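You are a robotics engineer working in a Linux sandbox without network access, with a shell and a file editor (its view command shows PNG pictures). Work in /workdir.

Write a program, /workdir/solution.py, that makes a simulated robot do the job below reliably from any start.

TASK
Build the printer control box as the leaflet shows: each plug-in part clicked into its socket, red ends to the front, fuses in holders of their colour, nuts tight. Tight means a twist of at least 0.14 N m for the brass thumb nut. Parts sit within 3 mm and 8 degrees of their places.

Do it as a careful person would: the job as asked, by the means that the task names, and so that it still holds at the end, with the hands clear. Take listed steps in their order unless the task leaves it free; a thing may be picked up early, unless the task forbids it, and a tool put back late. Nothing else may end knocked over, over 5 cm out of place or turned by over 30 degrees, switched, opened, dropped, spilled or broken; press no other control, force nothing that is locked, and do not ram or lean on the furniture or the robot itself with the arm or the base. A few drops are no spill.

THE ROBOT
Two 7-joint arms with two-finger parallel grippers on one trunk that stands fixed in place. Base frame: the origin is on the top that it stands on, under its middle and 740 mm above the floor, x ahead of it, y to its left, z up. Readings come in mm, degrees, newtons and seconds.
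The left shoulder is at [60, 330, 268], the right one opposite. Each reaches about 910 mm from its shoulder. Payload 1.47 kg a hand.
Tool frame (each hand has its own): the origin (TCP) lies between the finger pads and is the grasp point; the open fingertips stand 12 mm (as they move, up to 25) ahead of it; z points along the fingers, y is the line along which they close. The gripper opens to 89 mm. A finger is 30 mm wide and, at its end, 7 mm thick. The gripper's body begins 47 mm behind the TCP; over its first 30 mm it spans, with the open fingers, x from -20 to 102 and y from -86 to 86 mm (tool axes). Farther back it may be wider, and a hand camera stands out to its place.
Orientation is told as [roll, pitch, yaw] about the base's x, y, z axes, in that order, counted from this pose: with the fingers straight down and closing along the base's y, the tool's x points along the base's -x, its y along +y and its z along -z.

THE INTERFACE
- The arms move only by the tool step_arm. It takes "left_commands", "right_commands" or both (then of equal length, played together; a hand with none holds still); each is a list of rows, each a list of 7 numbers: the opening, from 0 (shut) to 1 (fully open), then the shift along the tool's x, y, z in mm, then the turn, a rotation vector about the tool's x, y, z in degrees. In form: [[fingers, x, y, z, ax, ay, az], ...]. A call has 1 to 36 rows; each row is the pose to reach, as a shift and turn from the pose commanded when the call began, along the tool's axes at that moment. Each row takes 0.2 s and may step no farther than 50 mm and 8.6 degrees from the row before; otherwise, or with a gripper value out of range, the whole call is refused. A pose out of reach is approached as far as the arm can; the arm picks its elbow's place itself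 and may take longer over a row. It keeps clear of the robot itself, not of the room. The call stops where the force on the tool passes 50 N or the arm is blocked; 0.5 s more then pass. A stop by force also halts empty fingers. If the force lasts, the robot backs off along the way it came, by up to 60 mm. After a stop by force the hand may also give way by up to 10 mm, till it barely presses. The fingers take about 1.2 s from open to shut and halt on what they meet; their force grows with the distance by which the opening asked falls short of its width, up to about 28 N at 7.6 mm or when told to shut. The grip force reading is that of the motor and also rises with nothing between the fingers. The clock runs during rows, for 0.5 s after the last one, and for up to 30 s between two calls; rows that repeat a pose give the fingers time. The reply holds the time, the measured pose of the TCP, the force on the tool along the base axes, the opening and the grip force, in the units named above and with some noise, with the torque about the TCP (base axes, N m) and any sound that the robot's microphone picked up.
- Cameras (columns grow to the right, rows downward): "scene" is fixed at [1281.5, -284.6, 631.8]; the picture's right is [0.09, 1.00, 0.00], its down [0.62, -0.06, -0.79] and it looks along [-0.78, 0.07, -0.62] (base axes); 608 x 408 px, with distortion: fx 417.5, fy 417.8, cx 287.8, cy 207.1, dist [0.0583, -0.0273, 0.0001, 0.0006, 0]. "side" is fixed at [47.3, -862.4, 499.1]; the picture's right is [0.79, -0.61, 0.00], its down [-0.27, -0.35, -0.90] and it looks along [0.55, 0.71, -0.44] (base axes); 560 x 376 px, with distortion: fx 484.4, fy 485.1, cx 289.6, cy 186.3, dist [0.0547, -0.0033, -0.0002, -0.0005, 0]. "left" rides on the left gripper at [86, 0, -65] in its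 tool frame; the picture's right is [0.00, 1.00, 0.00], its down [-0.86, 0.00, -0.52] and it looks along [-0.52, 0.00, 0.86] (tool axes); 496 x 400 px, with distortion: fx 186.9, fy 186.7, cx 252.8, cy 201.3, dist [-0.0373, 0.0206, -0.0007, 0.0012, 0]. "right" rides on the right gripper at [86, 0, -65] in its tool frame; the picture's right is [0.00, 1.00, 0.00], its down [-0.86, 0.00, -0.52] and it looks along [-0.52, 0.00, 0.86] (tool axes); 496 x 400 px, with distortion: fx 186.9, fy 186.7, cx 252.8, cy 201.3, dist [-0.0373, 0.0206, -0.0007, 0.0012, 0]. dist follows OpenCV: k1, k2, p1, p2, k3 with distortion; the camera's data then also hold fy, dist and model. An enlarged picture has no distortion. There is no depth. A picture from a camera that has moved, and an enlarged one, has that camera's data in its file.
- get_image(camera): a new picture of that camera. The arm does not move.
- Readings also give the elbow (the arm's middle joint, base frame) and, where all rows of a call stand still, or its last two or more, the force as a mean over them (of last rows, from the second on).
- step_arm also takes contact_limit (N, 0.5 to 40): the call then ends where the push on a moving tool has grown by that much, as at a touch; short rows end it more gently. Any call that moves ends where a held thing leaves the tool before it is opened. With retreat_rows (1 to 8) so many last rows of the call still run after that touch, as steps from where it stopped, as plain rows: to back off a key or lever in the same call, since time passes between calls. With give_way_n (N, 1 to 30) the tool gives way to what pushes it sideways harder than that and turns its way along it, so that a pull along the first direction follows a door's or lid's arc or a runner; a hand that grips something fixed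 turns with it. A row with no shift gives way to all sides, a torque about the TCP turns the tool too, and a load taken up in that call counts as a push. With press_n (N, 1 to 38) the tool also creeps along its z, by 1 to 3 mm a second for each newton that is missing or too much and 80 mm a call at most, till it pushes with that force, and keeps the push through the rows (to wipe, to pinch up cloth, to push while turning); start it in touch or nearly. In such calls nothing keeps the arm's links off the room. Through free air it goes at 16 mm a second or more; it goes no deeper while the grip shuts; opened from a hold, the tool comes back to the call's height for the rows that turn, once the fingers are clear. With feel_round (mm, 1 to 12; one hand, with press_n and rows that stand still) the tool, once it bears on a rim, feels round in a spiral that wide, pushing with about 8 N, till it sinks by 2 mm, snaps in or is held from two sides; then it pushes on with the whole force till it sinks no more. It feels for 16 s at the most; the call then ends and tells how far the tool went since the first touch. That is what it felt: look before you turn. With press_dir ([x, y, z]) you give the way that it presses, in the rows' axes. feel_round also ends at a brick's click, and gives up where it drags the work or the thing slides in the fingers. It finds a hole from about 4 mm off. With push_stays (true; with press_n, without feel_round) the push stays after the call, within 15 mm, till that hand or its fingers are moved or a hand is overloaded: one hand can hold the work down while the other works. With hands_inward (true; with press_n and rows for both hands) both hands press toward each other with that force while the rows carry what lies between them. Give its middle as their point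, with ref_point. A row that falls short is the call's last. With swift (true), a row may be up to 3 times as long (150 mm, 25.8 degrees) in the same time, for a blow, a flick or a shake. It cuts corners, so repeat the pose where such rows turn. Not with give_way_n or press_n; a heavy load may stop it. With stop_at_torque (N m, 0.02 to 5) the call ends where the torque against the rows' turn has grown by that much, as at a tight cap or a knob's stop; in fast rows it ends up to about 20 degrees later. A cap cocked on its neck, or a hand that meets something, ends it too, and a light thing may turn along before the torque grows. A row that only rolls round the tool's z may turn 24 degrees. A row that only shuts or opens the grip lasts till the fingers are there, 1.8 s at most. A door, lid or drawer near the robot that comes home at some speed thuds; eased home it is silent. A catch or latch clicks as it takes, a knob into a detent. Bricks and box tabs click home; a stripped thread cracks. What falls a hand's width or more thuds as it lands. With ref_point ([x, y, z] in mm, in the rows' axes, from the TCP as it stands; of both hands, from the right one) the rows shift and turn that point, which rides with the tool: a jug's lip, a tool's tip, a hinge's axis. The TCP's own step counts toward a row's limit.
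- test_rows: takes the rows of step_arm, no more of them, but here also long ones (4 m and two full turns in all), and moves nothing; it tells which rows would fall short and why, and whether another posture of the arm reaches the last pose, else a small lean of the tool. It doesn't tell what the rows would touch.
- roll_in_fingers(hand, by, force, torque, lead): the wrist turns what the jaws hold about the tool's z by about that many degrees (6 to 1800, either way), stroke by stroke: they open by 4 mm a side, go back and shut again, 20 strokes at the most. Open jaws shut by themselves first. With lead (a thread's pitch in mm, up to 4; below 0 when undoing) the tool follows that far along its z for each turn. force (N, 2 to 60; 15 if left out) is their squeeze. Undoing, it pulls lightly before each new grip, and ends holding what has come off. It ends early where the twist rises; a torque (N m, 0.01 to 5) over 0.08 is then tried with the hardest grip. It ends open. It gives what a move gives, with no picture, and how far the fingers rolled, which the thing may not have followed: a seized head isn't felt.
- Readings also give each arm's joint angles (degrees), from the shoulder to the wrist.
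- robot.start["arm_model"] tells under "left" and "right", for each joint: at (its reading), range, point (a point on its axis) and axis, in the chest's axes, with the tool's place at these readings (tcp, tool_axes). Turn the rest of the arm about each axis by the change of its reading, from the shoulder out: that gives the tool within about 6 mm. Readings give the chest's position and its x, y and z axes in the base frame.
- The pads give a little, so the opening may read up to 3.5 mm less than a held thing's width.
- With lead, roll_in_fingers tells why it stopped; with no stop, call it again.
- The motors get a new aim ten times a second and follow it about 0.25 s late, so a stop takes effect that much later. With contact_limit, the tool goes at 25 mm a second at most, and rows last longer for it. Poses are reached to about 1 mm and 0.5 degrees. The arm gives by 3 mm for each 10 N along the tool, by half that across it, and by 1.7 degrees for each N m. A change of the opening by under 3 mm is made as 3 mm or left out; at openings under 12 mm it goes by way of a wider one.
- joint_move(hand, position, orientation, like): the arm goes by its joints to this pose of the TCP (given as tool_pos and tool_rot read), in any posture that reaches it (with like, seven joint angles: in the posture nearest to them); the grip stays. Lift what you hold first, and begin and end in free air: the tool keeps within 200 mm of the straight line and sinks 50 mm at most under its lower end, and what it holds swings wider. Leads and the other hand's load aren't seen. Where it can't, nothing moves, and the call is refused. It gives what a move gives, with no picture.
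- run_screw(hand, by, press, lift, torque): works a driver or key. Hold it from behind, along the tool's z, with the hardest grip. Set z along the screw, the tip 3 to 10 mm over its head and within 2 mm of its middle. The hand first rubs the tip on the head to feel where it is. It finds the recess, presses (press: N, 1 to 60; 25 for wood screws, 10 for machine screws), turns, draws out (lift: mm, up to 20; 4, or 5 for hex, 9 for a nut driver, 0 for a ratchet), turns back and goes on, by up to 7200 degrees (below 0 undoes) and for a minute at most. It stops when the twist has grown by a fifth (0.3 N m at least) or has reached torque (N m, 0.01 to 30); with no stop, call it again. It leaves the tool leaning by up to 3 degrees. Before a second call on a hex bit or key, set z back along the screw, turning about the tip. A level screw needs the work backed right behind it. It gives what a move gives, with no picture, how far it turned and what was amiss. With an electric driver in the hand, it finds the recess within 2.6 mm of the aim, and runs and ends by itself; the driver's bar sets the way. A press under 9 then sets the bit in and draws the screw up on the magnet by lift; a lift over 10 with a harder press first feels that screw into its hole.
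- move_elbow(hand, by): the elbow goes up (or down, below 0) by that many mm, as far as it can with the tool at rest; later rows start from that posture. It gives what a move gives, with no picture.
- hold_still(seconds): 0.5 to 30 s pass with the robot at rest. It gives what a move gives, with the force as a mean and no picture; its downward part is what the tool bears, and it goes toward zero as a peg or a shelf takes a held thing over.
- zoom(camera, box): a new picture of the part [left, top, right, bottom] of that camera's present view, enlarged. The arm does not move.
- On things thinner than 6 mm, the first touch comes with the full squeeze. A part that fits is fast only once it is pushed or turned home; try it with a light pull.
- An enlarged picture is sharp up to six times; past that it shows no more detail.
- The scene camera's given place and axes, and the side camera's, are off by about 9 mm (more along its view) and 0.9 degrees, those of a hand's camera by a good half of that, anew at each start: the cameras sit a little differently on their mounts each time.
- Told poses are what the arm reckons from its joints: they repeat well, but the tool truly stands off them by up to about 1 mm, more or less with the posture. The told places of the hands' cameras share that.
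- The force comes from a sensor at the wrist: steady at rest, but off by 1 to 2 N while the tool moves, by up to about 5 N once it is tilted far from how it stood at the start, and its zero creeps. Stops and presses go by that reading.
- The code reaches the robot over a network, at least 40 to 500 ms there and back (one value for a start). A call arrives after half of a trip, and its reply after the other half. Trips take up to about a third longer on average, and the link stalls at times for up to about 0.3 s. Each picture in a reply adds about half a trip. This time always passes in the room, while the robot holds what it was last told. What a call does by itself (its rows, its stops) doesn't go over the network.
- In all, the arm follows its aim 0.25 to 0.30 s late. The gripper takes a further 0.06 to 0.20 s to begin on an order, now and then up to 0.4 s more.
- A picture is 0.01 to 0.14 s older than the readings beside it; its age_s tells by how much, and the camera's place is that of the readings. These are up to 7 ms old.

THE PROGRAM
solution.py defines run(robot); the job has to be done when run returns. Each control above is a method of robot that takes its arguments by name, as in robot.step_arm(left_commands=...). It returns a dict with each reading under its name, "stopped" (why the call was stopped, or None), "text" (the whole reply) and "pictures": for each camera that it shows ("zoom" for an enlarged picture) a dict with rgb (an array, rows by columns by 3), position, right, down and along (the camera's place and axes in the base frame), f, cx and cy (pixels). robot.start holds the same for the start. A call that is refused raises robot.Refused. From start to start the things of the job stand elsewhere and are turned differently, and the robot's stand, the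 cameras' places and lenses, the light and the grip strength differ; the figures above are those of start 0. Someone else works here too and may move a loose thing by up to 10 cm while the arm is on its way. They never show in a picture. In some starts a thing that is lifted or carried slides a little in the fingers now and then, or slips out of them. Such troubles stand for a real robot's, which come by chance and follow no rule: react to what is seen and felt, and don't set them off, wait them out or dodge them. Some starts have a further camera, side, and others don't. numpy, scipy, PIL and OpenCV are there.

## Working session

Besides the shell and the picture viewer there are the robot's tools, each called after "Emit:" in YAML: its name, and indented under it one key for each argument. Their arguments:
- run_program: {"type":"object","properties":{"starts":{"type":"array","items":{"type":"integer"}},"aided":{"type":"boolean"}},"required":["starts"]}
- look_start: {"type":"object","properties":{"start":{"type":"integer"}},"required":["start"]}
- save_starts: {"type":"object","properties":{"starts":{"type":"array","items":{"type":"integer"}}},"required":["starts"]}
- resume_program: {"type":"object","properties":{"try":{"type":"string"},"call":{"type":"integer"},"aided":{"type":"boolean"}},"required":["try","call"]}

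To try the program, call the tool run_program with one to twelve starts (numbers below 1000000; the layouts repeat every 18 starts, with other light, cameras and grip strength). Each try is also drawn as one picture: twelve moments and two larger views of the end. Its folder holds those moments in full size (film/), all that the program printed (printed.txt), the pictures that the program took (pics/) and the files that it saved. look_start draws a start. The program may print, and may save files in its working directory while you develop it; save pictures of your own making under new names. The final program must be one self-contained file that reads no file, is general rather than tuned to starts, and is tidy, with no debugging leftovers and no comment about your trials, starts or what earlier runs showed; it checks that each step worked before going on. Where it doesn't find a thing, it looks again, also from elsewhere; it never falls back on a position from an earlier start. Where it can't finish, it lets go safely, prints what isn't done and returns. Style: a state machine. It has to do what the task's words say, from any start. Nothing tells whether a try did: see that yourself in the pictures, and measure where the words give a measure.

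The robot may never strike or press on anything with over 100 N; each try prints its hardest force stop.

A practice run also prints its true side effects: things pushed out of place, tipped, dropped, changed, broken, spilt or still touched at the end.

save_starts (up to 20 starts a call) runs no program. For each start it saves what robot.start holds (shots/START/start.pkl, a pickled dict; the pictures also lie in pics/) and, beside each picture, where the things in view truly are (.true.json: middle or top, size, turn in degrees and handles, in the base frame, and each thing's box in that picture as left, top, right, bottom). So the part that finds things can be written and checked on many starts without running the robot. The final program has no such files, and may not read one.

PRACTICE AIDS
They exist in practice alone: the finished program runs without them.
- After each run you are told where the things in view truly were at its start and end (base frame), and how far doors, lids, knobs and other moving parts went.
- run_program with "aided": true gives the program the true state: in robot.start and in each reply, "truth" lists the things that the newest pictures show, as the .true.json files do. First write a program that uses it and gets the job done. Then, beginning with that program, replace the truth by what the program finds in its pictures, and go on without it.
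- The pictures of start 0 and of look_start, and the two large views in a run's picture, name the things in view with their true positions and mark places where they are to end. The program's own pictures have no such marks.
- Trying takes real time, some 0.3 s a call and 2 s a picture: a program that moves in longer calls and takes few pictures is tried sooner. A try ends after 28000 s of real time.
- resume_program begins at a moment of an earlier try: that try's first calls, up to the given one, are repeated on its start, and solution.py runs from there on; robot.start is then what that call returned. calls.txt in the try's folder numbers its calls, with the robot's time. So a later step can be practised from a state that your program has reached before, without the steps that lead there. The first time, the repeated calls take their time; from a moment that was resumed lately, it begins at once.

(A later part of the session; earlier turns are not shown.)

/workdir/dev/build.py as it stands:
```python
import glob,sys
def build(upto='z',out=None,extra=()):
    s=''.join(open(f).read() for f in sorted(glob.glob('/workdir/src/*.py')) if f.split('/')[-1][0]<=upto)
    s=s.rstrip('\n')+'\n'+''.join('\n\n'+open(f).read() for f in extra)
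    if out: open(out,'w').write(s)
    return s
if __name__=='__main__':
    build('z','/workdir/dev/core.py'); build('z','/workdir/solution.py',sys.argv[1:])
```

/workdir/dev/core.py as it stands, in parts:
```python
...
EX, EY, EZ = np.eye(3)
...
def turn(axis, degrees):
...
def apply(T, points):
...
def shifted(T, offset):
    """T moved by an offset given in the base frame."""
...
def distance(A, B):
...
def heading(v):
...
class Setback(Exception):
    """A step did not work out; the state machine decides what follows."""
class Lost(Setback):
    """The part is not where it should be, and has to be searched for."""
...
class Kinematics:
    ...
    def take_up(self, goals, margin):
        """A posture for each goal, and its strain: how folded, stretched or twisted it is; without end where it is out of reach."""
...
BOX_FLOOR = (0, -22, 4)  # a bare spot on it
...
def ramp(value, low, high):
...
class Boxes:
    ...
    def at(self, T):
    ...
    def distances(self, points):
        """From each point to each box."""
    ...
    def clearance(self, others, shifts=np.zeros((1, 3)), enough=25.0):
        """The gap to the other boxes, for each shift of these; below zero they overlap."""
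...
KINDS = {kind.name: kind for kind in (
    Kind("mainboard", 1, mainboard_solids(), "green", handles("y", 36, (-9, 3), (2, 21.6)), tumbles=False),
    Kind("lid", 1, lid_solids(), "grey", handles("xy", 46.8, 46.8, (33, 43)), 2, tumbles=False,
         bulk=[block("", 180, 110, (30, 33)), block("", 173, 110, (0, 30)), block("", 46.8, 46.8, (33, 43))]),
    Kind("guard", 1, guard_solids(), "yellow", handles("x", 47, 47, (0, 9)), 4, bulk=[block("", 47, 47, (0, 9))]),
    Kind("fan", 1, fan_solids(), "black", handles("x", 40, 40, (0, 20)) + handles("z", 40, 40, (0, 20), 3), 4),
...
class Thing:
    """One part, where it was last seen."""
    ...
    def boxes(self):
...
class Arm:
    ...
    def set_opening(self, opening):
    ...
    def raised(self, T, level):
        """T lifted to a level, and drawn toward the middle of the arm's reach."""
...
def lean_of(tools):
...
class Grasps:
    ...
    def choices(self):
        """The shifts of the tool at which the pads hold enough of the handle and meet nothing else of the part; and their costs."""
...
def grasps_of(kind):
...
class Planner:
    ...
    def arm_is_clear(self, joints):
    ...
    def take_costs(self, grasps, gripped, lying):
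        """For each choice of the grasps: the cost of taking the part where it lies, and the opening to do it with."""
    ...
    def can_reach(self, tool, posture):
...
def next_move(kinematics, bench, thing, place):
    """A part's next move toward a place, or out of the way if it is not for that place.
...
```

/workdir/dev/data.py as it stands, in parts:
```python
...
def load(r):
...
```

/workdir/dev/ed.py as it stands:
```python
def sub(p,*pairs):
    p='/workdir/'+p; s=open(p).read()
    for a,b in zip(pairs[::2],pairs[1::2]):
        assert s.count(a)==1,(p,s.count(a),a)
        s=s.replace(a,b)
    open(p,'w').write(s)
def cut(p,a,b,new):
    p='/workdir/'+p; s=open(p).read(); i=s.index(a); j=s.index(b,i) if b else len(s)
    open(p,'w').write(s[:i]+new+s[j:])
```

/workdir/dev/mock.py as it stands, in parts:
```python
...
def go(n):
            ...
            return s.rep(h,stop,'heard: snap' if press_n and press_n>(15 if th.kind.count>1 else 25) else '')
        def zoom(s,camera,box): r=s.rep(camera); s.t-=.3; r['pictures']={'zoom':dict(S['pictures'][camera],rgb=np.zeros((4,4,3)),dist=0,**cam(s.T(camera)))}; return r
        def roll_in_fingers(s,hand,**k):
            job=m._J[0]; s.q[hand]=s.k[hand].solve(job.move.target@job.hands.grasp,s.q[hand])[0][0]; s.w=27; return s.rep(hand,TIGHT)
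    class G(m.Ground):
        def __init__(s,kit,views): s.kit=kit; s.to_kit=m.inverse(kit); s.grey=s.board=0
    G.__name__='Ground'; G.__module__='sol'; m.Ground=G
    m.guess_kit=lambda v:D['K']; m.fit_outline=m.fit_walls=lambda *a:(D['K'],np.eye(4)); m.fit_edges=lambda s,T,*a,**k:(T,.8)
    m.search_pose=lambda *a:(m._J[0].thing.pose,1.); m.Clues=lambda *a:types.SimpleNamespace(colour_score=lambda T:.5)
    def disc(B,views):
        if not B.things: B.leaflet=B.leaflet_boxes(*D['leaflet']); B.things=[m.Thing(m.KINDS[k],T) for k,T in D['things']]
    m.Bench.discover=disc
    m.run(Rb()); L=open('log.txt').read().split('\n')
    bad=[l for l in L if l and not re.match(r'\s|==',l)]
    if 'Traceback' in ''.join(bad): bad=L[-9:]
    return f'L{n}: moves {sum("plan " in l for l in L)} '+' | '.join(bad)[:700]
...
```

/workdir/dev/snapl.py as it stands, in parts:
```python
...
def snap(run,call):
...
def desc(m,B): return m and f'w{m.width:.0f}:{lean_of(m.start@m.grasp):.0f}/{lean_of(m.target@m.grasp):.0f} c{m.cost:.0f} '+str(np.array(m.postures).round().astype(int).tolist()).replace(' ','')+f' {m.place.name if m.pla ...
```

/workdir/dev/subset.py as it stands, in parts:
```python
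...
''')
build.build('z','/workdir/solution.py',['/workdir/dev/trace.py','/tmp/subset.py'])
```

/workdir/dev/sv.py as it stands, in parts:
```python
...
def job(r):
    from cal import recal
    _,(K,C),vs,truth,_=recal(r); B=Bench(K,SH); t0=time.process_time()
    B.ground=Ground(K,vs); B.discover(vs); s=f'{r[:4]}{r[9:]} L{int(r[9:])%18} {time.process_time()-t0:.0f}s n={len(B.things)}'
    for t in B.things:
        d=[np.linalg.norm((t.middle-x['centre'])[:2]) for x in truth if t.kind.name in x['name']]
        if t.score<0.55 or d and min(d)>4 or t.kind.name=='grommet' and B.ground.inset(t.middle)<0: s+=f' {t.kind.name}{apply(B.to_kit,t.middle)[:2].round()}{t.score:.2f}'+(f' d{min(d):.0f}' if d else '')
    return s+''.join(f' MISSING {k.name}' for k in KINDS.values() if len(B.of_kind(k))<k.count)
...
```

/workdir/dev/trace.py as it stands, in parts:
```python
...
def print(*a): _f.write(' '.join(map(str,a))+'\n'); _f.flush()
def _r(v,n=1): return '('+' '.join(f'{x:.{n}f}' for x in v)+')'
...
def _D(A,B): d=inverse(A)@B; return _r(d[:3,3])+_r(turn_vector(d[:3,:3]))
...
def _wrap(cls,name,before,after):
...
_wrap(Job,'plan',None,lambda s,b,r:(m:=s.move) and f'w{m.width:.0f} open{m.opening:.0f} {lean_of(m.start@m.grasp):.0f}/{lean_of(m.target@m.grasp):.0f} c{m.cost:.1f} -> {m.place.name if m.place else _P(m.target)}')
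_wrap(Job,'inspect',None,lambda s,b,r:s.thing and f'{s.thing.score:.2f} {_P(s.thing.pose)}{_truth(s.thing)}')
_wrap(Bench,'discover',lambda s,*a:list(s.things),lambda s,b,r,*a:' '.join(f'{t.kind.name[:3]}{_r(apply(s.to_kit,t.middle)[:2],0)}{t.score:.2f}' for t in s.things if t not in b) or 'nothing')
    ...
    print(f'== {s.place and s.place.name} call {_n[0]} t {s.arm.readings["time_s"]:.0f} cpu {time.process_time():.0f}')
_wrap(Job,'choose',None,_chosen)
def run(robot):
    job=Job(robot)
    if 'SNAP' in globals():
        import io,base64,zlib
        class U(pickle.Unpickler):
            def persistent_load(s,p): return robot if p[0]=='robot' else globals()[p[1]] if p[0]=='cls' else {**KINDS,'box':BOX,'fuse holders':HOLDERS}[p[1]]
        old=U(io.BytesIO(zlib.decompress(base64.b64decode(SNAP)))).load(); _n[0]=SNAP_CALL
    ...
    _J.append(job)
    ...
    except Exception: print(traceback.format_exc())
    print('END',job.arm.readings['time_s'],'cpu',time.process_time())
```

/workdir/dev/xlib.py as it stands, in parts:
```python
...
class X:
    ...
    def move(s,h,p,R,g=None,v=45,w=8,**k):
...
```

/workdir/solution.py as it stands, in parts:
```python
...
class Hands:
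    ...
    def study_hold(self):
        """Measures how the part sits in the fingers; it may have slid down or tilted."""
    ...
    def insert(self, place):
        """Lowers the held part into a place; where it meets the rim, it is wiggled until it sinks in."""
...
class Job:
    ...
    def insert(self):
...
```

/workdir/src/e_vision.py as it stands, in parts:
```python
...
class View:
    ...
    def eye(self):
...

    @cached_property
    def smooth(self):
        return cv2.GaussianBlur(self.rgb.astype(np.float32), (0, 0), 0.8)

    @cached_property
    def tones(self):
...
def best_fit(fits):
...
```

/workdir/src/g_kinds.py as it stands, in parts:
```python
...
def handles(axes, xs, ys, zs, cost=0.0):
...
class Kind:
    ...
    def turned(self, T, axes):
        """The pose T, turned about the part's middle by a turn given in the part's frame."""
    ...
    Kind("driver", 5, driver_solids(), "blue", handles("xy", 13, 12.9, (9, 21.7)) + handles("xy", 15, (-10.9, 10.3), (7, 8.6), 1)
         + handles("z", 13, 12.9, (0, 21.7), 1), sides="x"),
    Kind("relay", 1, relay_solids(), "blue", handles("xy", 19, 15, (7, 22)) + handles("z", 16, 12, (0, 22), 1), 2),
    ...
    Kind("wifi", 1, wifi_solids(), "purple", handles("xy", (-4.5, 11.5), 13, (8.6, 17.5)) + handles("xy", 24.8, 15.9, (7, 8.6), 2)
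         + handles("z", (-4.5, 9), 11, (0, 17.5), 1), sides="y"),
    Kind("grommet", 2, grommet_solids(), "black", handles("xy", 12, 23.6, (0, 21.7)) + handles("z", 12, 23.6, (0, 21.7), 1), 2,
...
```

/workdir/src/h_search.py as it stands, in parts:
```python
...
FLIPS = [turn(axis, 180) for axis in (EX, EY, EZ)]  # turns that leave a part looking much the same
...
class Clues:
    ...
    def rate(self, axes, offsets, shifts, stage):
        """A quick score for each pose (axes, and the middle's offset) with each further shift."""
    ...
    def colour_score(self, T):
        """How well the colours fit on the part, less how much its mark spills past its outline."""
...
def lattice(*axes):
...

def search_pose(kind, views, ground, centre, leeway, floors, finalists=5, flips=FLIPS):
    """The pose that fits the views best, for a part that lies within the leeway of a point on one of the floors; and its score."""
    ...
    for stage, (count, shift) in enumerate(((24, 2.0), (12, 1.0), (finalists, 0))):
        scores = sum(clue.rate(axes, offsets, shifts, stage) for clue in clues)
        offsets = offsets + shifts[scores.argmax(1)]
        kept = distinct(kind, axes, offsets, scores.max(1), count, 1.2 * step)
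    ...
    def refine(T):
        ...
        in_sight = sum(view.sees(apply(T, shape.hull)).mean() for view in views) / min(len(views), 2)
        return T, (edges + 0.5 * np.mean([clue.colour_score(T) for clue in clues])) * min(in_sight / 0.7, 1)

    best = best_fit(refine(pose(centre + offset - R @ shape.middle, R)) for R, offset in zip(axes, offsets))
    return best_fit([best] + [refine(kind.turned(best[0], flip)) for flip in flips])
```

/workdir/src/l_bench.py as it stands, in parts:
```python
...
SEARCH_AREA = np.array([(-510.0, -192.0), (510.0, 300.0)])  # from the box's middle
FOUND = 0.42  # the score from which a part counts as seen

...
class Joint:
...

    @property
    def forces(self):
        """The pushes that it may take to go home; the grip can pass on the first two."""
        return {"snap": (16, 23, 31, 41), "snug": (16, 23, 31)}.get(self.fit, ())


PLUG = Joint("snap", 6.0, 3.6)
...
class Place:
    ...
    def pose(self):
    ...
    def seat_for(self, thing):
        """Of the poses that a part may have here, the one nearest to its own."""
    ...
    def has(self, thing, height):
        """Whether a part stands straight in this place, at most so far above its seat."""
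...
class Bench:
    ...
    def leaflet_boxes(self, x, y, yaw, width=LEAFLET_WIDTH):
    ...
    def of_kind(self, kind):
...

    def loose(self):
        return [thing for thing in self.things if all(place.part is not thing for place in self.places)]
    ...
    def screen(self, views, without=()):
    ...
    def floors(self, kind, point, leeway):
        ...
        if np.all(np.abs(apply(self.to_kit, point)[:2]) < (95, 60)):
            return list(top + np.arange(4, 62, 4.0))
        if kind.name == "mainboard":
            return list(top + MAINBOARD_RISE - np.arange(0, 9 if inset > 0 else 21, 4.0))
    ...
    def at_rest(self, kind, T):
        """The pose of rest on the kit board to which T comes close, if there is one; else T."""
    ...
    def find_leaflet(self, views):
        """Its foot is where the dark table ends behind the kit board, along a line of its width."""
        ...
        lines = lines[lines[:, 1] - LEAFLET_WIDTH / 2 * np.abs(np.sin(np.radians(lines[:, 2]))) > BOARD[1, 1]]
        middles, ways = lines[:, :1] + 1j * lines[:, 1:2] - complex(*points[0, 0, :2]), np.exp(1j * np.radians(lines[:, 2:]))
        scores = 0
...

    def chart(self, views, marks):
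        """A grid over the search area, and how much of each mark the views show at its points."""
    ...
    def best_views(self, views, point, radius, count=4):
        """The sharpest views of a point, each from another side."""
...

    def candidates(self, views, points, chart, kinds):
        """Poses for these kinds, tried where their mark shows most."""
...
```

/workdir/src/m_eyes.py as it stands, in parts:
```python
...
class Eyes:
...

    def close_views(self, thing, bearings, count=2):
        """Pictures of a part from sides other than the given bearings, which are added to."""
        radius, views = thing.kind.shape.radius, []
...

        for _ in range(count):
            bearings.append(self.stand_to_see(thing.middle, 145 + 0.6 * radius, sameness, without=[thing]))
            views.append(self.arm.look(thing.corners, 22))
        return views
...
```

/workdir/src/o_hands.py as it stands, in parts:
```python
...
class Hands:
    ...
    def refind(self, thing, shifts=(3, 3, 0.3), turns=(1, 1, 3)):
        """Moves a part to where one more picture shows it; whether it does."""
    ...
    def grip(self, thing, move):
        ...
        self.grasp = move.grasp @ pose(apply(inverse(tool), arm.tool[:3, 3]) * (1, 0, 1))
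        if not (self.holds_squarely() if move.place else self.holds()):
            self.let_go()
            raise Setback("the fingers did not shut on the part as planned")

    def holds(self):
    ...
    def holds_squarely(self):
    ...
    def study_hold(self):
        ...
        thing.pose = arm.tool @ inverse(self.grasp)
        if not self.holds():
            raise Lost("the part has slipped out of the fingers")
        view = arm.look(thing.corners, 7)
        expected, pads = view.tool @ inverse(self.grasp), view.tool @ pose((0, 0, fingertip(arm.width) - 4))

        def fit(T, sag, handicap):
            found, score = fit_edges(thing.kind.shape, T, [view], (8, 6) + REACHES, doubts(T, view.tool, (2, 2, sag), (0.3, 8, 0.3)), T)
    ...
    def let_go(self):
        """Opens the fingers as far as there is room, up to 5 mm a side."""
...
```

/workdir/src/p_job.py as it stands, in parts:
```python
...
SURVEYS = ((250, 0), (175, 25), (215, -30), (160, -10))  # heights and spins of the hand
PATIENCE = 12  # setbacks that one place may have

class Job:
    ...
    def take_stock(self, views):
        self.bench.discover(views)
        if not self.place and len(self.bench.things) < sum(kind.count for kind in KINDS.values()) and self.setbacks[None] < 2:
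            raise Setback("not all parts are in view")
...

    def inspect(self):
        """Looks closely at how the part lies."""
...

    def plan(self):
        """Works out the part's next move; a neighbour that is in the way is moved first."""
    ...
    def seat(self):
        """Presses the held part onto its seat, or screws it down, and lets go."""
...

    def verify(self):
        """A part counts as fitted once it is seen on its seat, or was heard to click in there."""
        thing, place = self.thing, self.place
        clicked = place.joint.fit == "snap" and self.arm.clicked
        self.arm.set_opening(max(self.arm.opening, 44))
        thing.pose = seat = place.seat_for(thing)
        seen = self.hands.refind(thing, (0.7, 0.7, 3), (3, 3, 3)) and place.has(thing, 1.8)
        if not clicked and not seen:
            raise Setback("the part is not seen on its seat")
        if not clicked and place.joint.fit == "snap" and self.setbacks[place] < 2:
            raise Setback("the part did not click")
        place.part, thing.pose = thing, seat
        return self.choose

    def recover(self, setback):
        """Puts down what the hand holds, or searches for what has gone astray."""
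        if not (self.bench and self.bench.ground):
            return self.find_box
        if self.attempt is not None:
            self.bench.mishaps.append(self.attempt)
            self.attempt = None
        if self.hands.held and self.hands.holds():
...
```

```bash
cd /workdir && PYTHONPATH=dev python3 - <<'E'
from ed import sub, cut
sub('src/h_search.py','''        return T, (edges + 0.5 * np.mean([clue.colour_score(T) for clue in clues])) * min(in_sight / 0.7, 1)

    best = best_fit(refine(pose(centre + offset - R @ shape.middle, R)) for R, offset in zip(axes, offsets))
''','''        grounded = ramp(np.abs(apply(T, shape.hull)[:, 2].min() - np.array(floors)).min(), 12, 3)
        return T, (edges + 0.5 * np.mean([clue.colour_score(T) for clue in clues])) * min(in_sight / 0.7, 1) * grounded

    best = best_fit(map(refine, [*guesses, *(pose(centre + offset - R @ shape.middle, R) for R, offset in zip(axes, offsets))]))
''','finalists=5, flips=FLIPS):','finalists=5, flips=FLIPS, guesses=()):',
'''        scores = sum(clue.rate(axes, offsets, shifts, stage) for clue in clues)
''','''        scores = np.hstack([sum(clue.rate(axes, offsets, some, stage) for clue in clues) for some in np.array_split(shifts, len(shifts) // 250 + 1)])
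''')
sub('src/e_vision.py','return cv2.GaussianBlur(self.rgb.astype(np.float32), (0, 0), 0.8)','return cv2.GaussianBlur(self.rgb, (0, 0), 0.8)')
sub('src/l_bench.py','''            return list(top + np.arange(4, 62, 4.0))
''','''            return list(np.unique(np.maximum(point[2] - np.arange(0, min(kind.shape.radius, 30) + 6, 4.0), top + BOX_FLOOR[2])))
''')
cut('src/l_bench.py','    def candidates(self',None,'''    def hunches(self, points, chart, radius, count):
        """Points with their leeways at which to try for a part: where its mark shows most, then all over the half-built box."""
        chart = cv2.GaussianBlur(chart, (0, 0), radius / 8) - cv2.GaussianBlur(chart, (0, 0), radius / 3)
        for _ in range(count):
            peak = np.unravel_index(np.argmax(chart), chart.shape)
            if chart[peak] > 0.02:
                yield points[peak] + (0, 0, radius / 6 * (radius > 50)), 4 + radius / 3
            chart[np.linalg.norm(points - points[peak], axis=2) < 1.1 * radius] = 0
        decks = [DECKS[place.name] for place in self.places if place.part and place.name in DECKS]
        for point in lattice(np.linspace(-70, 70, 6), np.linspace(-39, 39, 4), decks[-1:]) if radius < 50 else ():
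            yield apply(self.kit, point + 9 * EZ), 18

    def candidates(self, views, points, chart, kinds):
        """The best pose of any of these kinds for each hunch, until enough of them fit well."""
        radius = max(kind.shape.radius for kind in kinds)
        lacking, found = sum(map(self.lacking, kinds)), []
        for centre, leeway in self.hunches(points, chart, radius, lacking + 7):
            chosen = self.best_views(views, centre, 0.7 * radius)
            if chosen and sum(thing.score > FOUND + 0.2 for thing in found) < lacking:
                rivals = [Thing(kind, *search_pose(kind, chosen, self.ground, centre, leeway, self.floors(kind, centre, leeway), 3, ()))
                          for kind in kinds]
                best = max(rivals, key=lambda thing: thing.score)
                best.score -= self.doubt(best)
                twins = [thing for thing in found if np.linalg.norm(thing.middle - best.middle) < 0.7 * radius]
                if all(twin.score < best.score for twin in twins):
                    found = [thing for thing in found if thing not in twins] + [best]
        return found

    def doubt(self, thing):
        """What speaks against a find: that it was a mistake before, or that it runs through other parts."""
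        mistakes = sum(old.kind is thing.kind and np.linalg.norm(old.middle - thing.middle) < 12 for old in self.mistaken)
        pierced = [other for other in self.things if thing.boxes.clearance(other.boxes, enough=1.0)[0] < -3]
        return 0.1 * mistakes + sum(1 if other.kind is thing.kind else 0.27 for other in pierced)

    def discover(self, views):
        """Adds the parts that the views show and that are still unaccounted for, the large ones first."""
        for smallest, largest in ((50, 200), (0, 50)):
            kinds = [kind for kind in KINDS.values() if self.lacking(kind) and smallest < kind.shape.radius < largest]
            if kinds:
                points, charts = self.chart(views, sorted({kind.mark for kind in kinds}))
            for (mark, _), group in itertools.groupby(kinds, key=lambda kind: (kind.mark, kind.shape.radius > 22)):
                for thing in sorted(self.candidates(views, points, charts[mark], list(group)), key=lambda thing: -thing.score):
                    if thing.score > FOUND - 0.12 and self.lacking(thing.kind):
                        self.things.append(thing)
                        near = np.linalg.norm(points - thing.middle, axis=2) < thing.kind.shape.radius + 20
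                        near[near] = thing.boxes.distances(points[near]).min(1) < 4 + thing.kind.shape.radius / 10
                        for chart in charts.values():
                            chart[near] = 0
                self.screen(views)
            if smallest and kinds:
                self.find_leaflet(views)


''')
sub('src/l_bench.py','''    def loose(self):''','''    def lacking(self, kind):
        return kind.count - len(self.of_kind(kind))

    def loose(self):''','''FOUND = 0.42''','''DECKS = {"mainboard": 15, "lid": 49}  # the heights at which a part comes to lie that falls onto the box
FOUND = 0.42''')
sub('src/m_eyes.py','def close_views(self, thing, bearings, count=2):\n        """Pictures','def close_views(self, thing, bearings, border):\n        """Two pictures','for _ in range(count):\n            bearings','for _ in range(2):\n            bearings','thing.corners, 22)','thing.corners, border)')
sub('src/p_job.py','len(self.bench.things) < sum(kind.count for kind in KINDS.values())','any(map(self.bench.lacking, KINDS.values()))')
cut('src/p_job.py','    def inspect(self):','    def plan(self):','''    def inspect(self, then=None):
        """Looks closely at how the part lies."""
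        thing, bench, views, guesses = self.thing, self.bench, [], [self.thing.pose]
        for leeway in (10, 30):
            views += self.eyes.close_views(thing, self.bearings, leeway + 12)
            bench.screen(views, [thing])
            floors = bench.floors(thing.kind, thing.middle, leeway)
            found, thing.score = search_pose(thing.kind, views, bench.ground, thing.middle, leeway, floors, guesses=guesses)
            guesses.append(found)
            if thing.score > FOUND + 0.2:
                break
        if thing.score < FOUND or any(distance(found, twin.pose) < 8 for twin in bench.of_kind(thing.kind) if twin is not thing):
            bench.mistaken.append(thing)
            raise Lost("the part is not where it was seen")
        thing.pose = bench.at_rest(thing.kind, found) if thing.staged else found
        return then or self.plan

''')
cut('src/p_job.py','    def verify(self):','    def recover(self','''    def verify(self):
        """A part counts as fitted once it was heard to click in, or is seen on its seat."""
        thing, place = self.thing, self.place
        thing.pose = place.seat_for(thing)
        if place.joint.fit == "snap":
            if self.arm.clicked:
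                return self.tick_off
            if self.setbacks[place] < 2:
                raise Setback("the part did not click")
        self.arm.set_opening(max(self.arm.opening, 44))
        if self.hands.refind(thing, (0.7, 0.7, 3), (3, 3, 3)) and place.has(thing, SEATED):
            return self.tick_off
        return partial(self.inspect, self.tick_off)

    def tick_off(self):
        if not self.place.has(self.thing, SEATED):
            raise Setback("the part is not on its seat")
        self.place.part, self.thing.pose = self.thing, self.place.seat_for(self.thing)
        return self.choose

''')
sub('src/p_job.py','PATIENCE = 12','SEATED = 1.8  # the height over its seat up to which a part is taken to be on it\nPATIENCE = 12')
sub('src/o_hands.py','''        if not (self.holds_squarely() if move.place else self.holds()):
            self.let_go()
''','''        if not self.holds():
            self.bench.mistaken.append(thing)
            raise Lost("the fingers shut on nothing")
        if move.place and not self.holds_squarely():
            self.let_go()
''')
sub('dev/trace.py',"_wrap(Job,'inspect',None,lambda s,b,r:","_wrap(Job,'inspect',None,lambda s,b,r,*a:","_wrap(Job,'choose',None,_chosen)","_wrap(Job,'choose',None,_chosen)\n_wrap(Job,'set_up',None,lambda s,b,r,k,c:f'{_r(k[:3,3])} y{heading(k[:3,0]):.2f} C{_D(np.eye(4),c)}')","'cpu',time.process_time())","'cpu',time.process_time(),'MB',__import__('resource').getrusage(0).ru_maxrss//1000)")
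sub('dev/mock.py','m.search_pose=lambda *a:','m.search_pose=lambda *a,**k:')
E
python3 dev/build.py dev/trace.py; cat dev/subset.py dev/resume.py; (/usr/bin/time -v dev/py sv.py 122 182 2>&1 | grep -E "^0|Maximum res|Error|rror"); OMP_NUM_THREADS=1 python3 dev/mock.py 7 17
```

```text
# usage: subset.py layout=name,name ...  -> builds solution.py doing only these places
import sys,pickle,glob; sys.path.insert(0,'/workdir/dev'); import build
plan={}
for a in sys.argv[1:]:
    l,names=a.split('='); K=pickle.load(open(f'/workdir/dev/benches/{l}.pkl','rb'))['K']; plan[(float(K[0,3]),float(K[1,3]))]=names.split(',')
open('/tmp/subset.py','w').write(f'''
def experiment(job):
    plan={plan!r}
    def search():
        names=plan[min(plan,key=lambda k:np.linalg.norm(job.bench.kit[:2,3]-k))]
        job.bench.places=[p for p in job.bench.places if p.name.replace(' ','') in names or p.kind.name.replace(' ','') in names]
        del job.search
        return job.search()
    job.search=search; job.run()
''')
build.build('z','/workdir/solution.py',['/workdir/dev/trace.py','/tmp/subset.py'])
import sys,zlib,base64; sys.path.insert(0,'/workdir/dev'); import build
run,call=sys.argv[1:3]
open('/tmp/snap.py','w').write(f"SNAP_CALL={call}\nSNAP={base64.b64encode(zlib.compress(open(f'/workdir/runs/{run}/snap/{call}.pkl','rb').read()))!r}\n")
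build.build('z','/workdir/solution.py',['/workdir/dev/trace.py','/tmp/snap.py']+sys.argv[3:])
L7: moves 12 driver 5: no grasp reaches the part | driver 5: no grasp reaches the part | driver 5: no grasp reaches the part | driver 5: no grasp reaches the part | driver 5: no grasp reaches the part | driver 5: no grasp reaches the part | driver 5: no grasp reaches the part | driver 5: no grasp reaches the part | driver 5: no grasp reaches the part | driver 5: no grasp reaches the part | driver 5: no grasp reaches the part | driver 5: no grasp reaches the part | Not done: driver 5, relay, wifi, terminal 1, terminal 2, terminal 3, yellow fuse, red fuse, grommet 1, grommet 2, lid, nut 1, nut 2, fan, guard. | END 688.5787876107177 cpu 129.254786262 MB 151
L17: moves 38 The control box is built. | END 1848.9050346096485 cpu 63.619760018 MB 181
```

```bash
cd /workdir && PYTHONPATH=dev python3 - <<'E'
from ed import sub, cut
sub('src/g_kinds.py','''         + handles("z", 13, 12.9, (0, 21.7), 1), sides="x"),''','''         + handles("z", 13, 12.9, (0, 21.7), 1) + handles("x", 13, 18, (0.5, 7), 3), sides="x"),''')
E
python3 dev/build.py dev/trace.py
cat > dev/t1.py <<'E'
from snapl import *
j=snap('025_start187',416); k=j.arm.kinematics; k.limits[3,1]=172; B=j.bench; th=j.thing
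P=Planner(k,B,th); out=[]
for yaw in (0,-12,12,-24,24,-36,36):
  T=th.kind.turned(th.pose,th.pose[:3,:3].T@turn(EZ,yaw)@th.pose[:3,:3])
  for g in grasps_of(th.kind):
    tool=T@g.tool
    if lean_of(tool)>78 or not len(g.choices[0]): continue
    q,s=k.take_up([tool],9.0)
    c,o=P.take_costs(g,T,th.pose)
    if c.min()==np.inf or (s[0]>40 and yaw): continue
    tool=T@shifted(g.tool,g.choices[0][c.argmin()])
    q,s2=k.take_up([tool],9.0)
    print(yaw,f'w{g.handle.width:.0f} o{o[c.argmin()]:.0f} lean{lean_of(tool):.0f} z{tool[:3,2].round(1)} x{tool[2,0]:.1f} c{c.min():.1f} s{s[0]:.1f} {s2[0]:.1f}',q[0].round().astype(int),P.arm_is_clear(q[0]),P.can_reach(tool,q[0]))
print(desc(next_move(k,B,th,j.place),B))
E
dev/py t1.py | grep -v "sinf inf"
```

```text
0 w13 o23 lean57 z[-0.5 -0.7 -0.5] x0.8 c6.9 s6.1 7.9 [   4   22   45  149  -15   75 -166] True True
0 w13 o23 lean62 z[-0.5 -0.7 -0.5] x0.9 c6.7 s5.1 5.9 [  12   26   37  145  -14   78 -166] True True
0 w13 o23 lean67 z[-0.5 -0.7 -0.4] x0.9 c5.7 s4.6 5.0 [  17   30   32  141  -13   82 -166] True True
-12 w13 o26 lean57 z[-0.6 -0.6 -0.5] x0.8 c6.9 s5.7 7.2 [  -1   21   42  149  -10   73 -166] True True
-12 w13 o26 lean62 z[-0.7 -0.6 -0.5] x0.9 c6.7 s4.8 5.5 [   6   25   35  145   -9   77 -166] True True
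-12 w13 o26 lean67 z[-0.7 -0.6 -0.4] x0.9 c5.7 s4.4 4.8 [  11   30   30  141   -9   81 -166] True True
12 w13 o26 lean57 z[-0.3 -0.8 -0.5] x0.8 c6.9 s6.2 8.2 [108  21 -45 150   8  73 166] True True
12 w13 o26 lean62 z[-0.4 -0.8 -0.5] x0.9 c6.7 s5.2 6.0 [101  26 -37 146   8  76 166] True True
12 w13 o26 lean67 z[-0.4 -0.8 -0.4] x0.9 c5.7 s4.6 5.1 [ 96  30 -32 142   8  80 166] True True
-24 w13 o30 lean57 z[-0.7 -0.4 -0.5] x0.8 c6.9 s5.4 6.8 [  -7   19   40  150   -5   72 -166] True True
-24 w13 o30 lean62 z[-0.8 -0.4 -0.5] x0.9 c6.7 s4.6 5.2 [   0   24   33  146   -5   76 -166] True True
-24 w13 o30 lean67 z[-0.8 -0.5 -0.4] x0.9 c5.8 s4.3 4.6 [   4   29   28  142   -5   80 -166] True True
24 w13 o30 lean57 z[-0.2 -0.8 -0.5] x0.8 c6.9 s6.3 8.7 [115  20 -44 151   4  71 166] True True
24 w13 o30 lean62 z[-0.2 -0.9 -0.5] x0.9 c6.7 s5.0 6.0 [108  24 -36 147   4  75 166] True True
24 w13 o30 lean67 z[-0.2 -0.9 -0.4] x0.9 c5.7 s4.5 5.0 [103  29 -31 143   4  78 166] True True
-36 w15 o30 lean47 z[-0.7 -0.2 -0.7] x0.7 c10.5 s12.0 22.5 [ -50   10   77  162    0   63 -166] True True
-36 w13 o33 lean57 z[-0.8 -0.3 -0.5] x0.8 c7.2 s5.3 6.6 [ -14   18   39  152   -1   70 -166] True True
-36 w13 o33 lean62 z[-0.8 -0.3 -0.5] x0.9 c7.0 s4.5 5.1 [  -7   23   32  148   -1   74 -166] True True
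-36 w13 o33 lean67 z[-0.9 -0.3 -0.4] x0.9 c7.0 s4.2 4.5 [  -3   28   27  144   -1   78 -166] True True
w13:67/69 c26 [[21,34,28,139,-14,81,-166],[-46,34,16,131,31,78,-163]] [-183.  -48.   12.] t106
```

```bash
cd /workdir && PYTHONPATH=dev python3 - <<'E'
from ed import sub, cut
sub('src/g_kinds.py','''(0, 17.5), 1), sides="y"),''','''(0, 17.5), 1) + handles("x", 18, 11, (0.5, 7), 3), sides="y"),''')
sub('dev/sv.py',"n={len(B.things)}'","n={len(B.things)} {__import__(\"resource\").getrusage(0).ru_maxrss//1000}MB'")
E
cat > dev/drops.py <<'E'
# usage: drops.py layout=name,name ...  -> trace build that lets these parts fall over their places once
import sys,pickle,glob; sys.path.insert(0,'/workdir/dev'); import build
plan={}
for a in sys.argv[1:]:
    l,names=a.split('='); K=pickle.load(open(f'/workdir/dev/benches/{l}.pkl','rb'))['K']; plan[(float(K[0,3]),float(K[1,3]))]=names.split(',')
open('/tmp/drops.py','w').write(f'''
_plan={plan!r}
_carry=Hands.carry
def carry(self,move,height):
    job=_J[0]
    for k,names in _plan.items():
        if np.linalg.norm(job.bench.kit[:2,3]-k)<4 and move.place is job.place and job.place.name.replace(' ','') in names:
            names.remove(job.place.name.replace(' ',''))
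            _carry(self,move,height+25); print('DROP',job.place.name)
            self.arm.set_opening(self.arm.width+14); self.arm.set_opening(0); self.study_hold()
    _carry(self,move,height)
Hands.carry=carry
''')
build.build('z','/workdir/solution.py',['/workdir/dev/trace.py','/tmp/drops.py'])
E
python3 dev/build.py dev/trace.py; dev/py sv.py 122 182;  OMP_NUM_THREADS=1 python3 dev/mock.py 7 1; python3 - <<'E'
import pickle
for n in range(18):
    if n!=5: print(n,pickle.load(open(f'/workdir/dev/benches/{n}.pkl','rb'))['K'][:2,3].round(),end=' ')
E
```

```text
010_122 L14 25s n=20 871MB grommet[ 96. 181.]0.47 d1
025_182 L2 36s n=20 867MB grommet[-65. 184.]0.45 d1
L7: moves 38 The control box is built. | END 1867.1987153227205 cpu 70.269541821 MB 179
L1: moves 39 The control box is built. | END 1841.676965454939 cpu 101.787356679 MB 177
0 [ 533. -211.] 1 [ 532. -251.] 2 [516. 287.] 3 [ 564. -191.] 4 [ 546. -232.] 6 [ 531. -307.] 7 [ 515. -302.] 8 [541. 284.] 9 [ 550. -218.] 10 [ 570. -186.] 11 [ 517. -268.] 12 [479. 101.] 13 [528. 217.] 14 [ 504. -219.] 15 [ 523. -250.] 16 [ 534. -291.] 17 [526. 286.] 
```

```bash
cd /workdir && PYTHONPATH=dev python3 - <<'E'
from ed import sub, cut
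sub('src/e_vision.py','''    @cached_property
    def tones(self):
        """The picture, smoothed, with the contrast of dark parts raised."""
        return cv2.GaussianBlur(48.4 * (self.rgb.astype(np.float32) / 16 + 0.3) ** 0.6, (0, 0), 0.7)
''','''    @property
    @lru_cache(4)
    def tones(self):
        """The picture, smoothed, with the contrast of dark parts raised."""
        return cv2.GaussianBlur(cv2.LUT(self.rgb, 48.4 * (np.arange(256, dtype=np.float32) / 16 + 0.3) ** 0.6), (0, 0), 0.7)
''','''    @cached_property
    def smooth(self):''','''    @property
    @lru_cache(4)
    def smooth(self):''')
cut('src/l_bench.py','        middles, ways = lines','    def chart(self','''
        def fit(lines):
            middles, ways = lines[:, :1] + 1j * lines[:, 1:2] - complex(*points[0, 0, :2]), np.exp(1j * np.radians(lines[:, 2:]))
            cells = [((middles + ways * (offsets @ (1, 1j))) / 2, weight) for offsets, weight in probes]
            return sum(weight * ndimage.map_coordinates(paper, [at.imag, at.real], order=0).mean(1) for at, weight in cells)

        scores = np.concatenate([fit(some) for some in np.array_split(lines, 50)])
        if scores.max() > 0.8:
            self.leaflet = self.leaflet_boxes(*lines[np.argmax(scores)])

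''')
E
python3 dev/build.py dev/trace.py; dev/py sv.py 122 182; free -m
```

```text
010_122 L14 26s n=20 308MB grommet[ 96. 181.]0.47 d1
025_182 L2 37s n=20 316MB grommet[-65. 184.]0.45 d1
               total        used        free      shared  buff/cache   available
Mem:            3984         348        3196          13         685        3636
Swap:              0           0           0
```

```bash
cd /workdir && python3 dev/drops.py 0=driver2,relay,terminal2,yellowfuse,grommet1,nut1,fan,guard 4=mainboard,driver5,wifi,terminal1,redfuse,lid,nut2 && OMP_NUM_THREADS=1 python3 dev/mock.py 8
```

```text
L8: moves 35 The control box is built. | END 1710.3863185613125 cpu 41.158081414 MB 182
```

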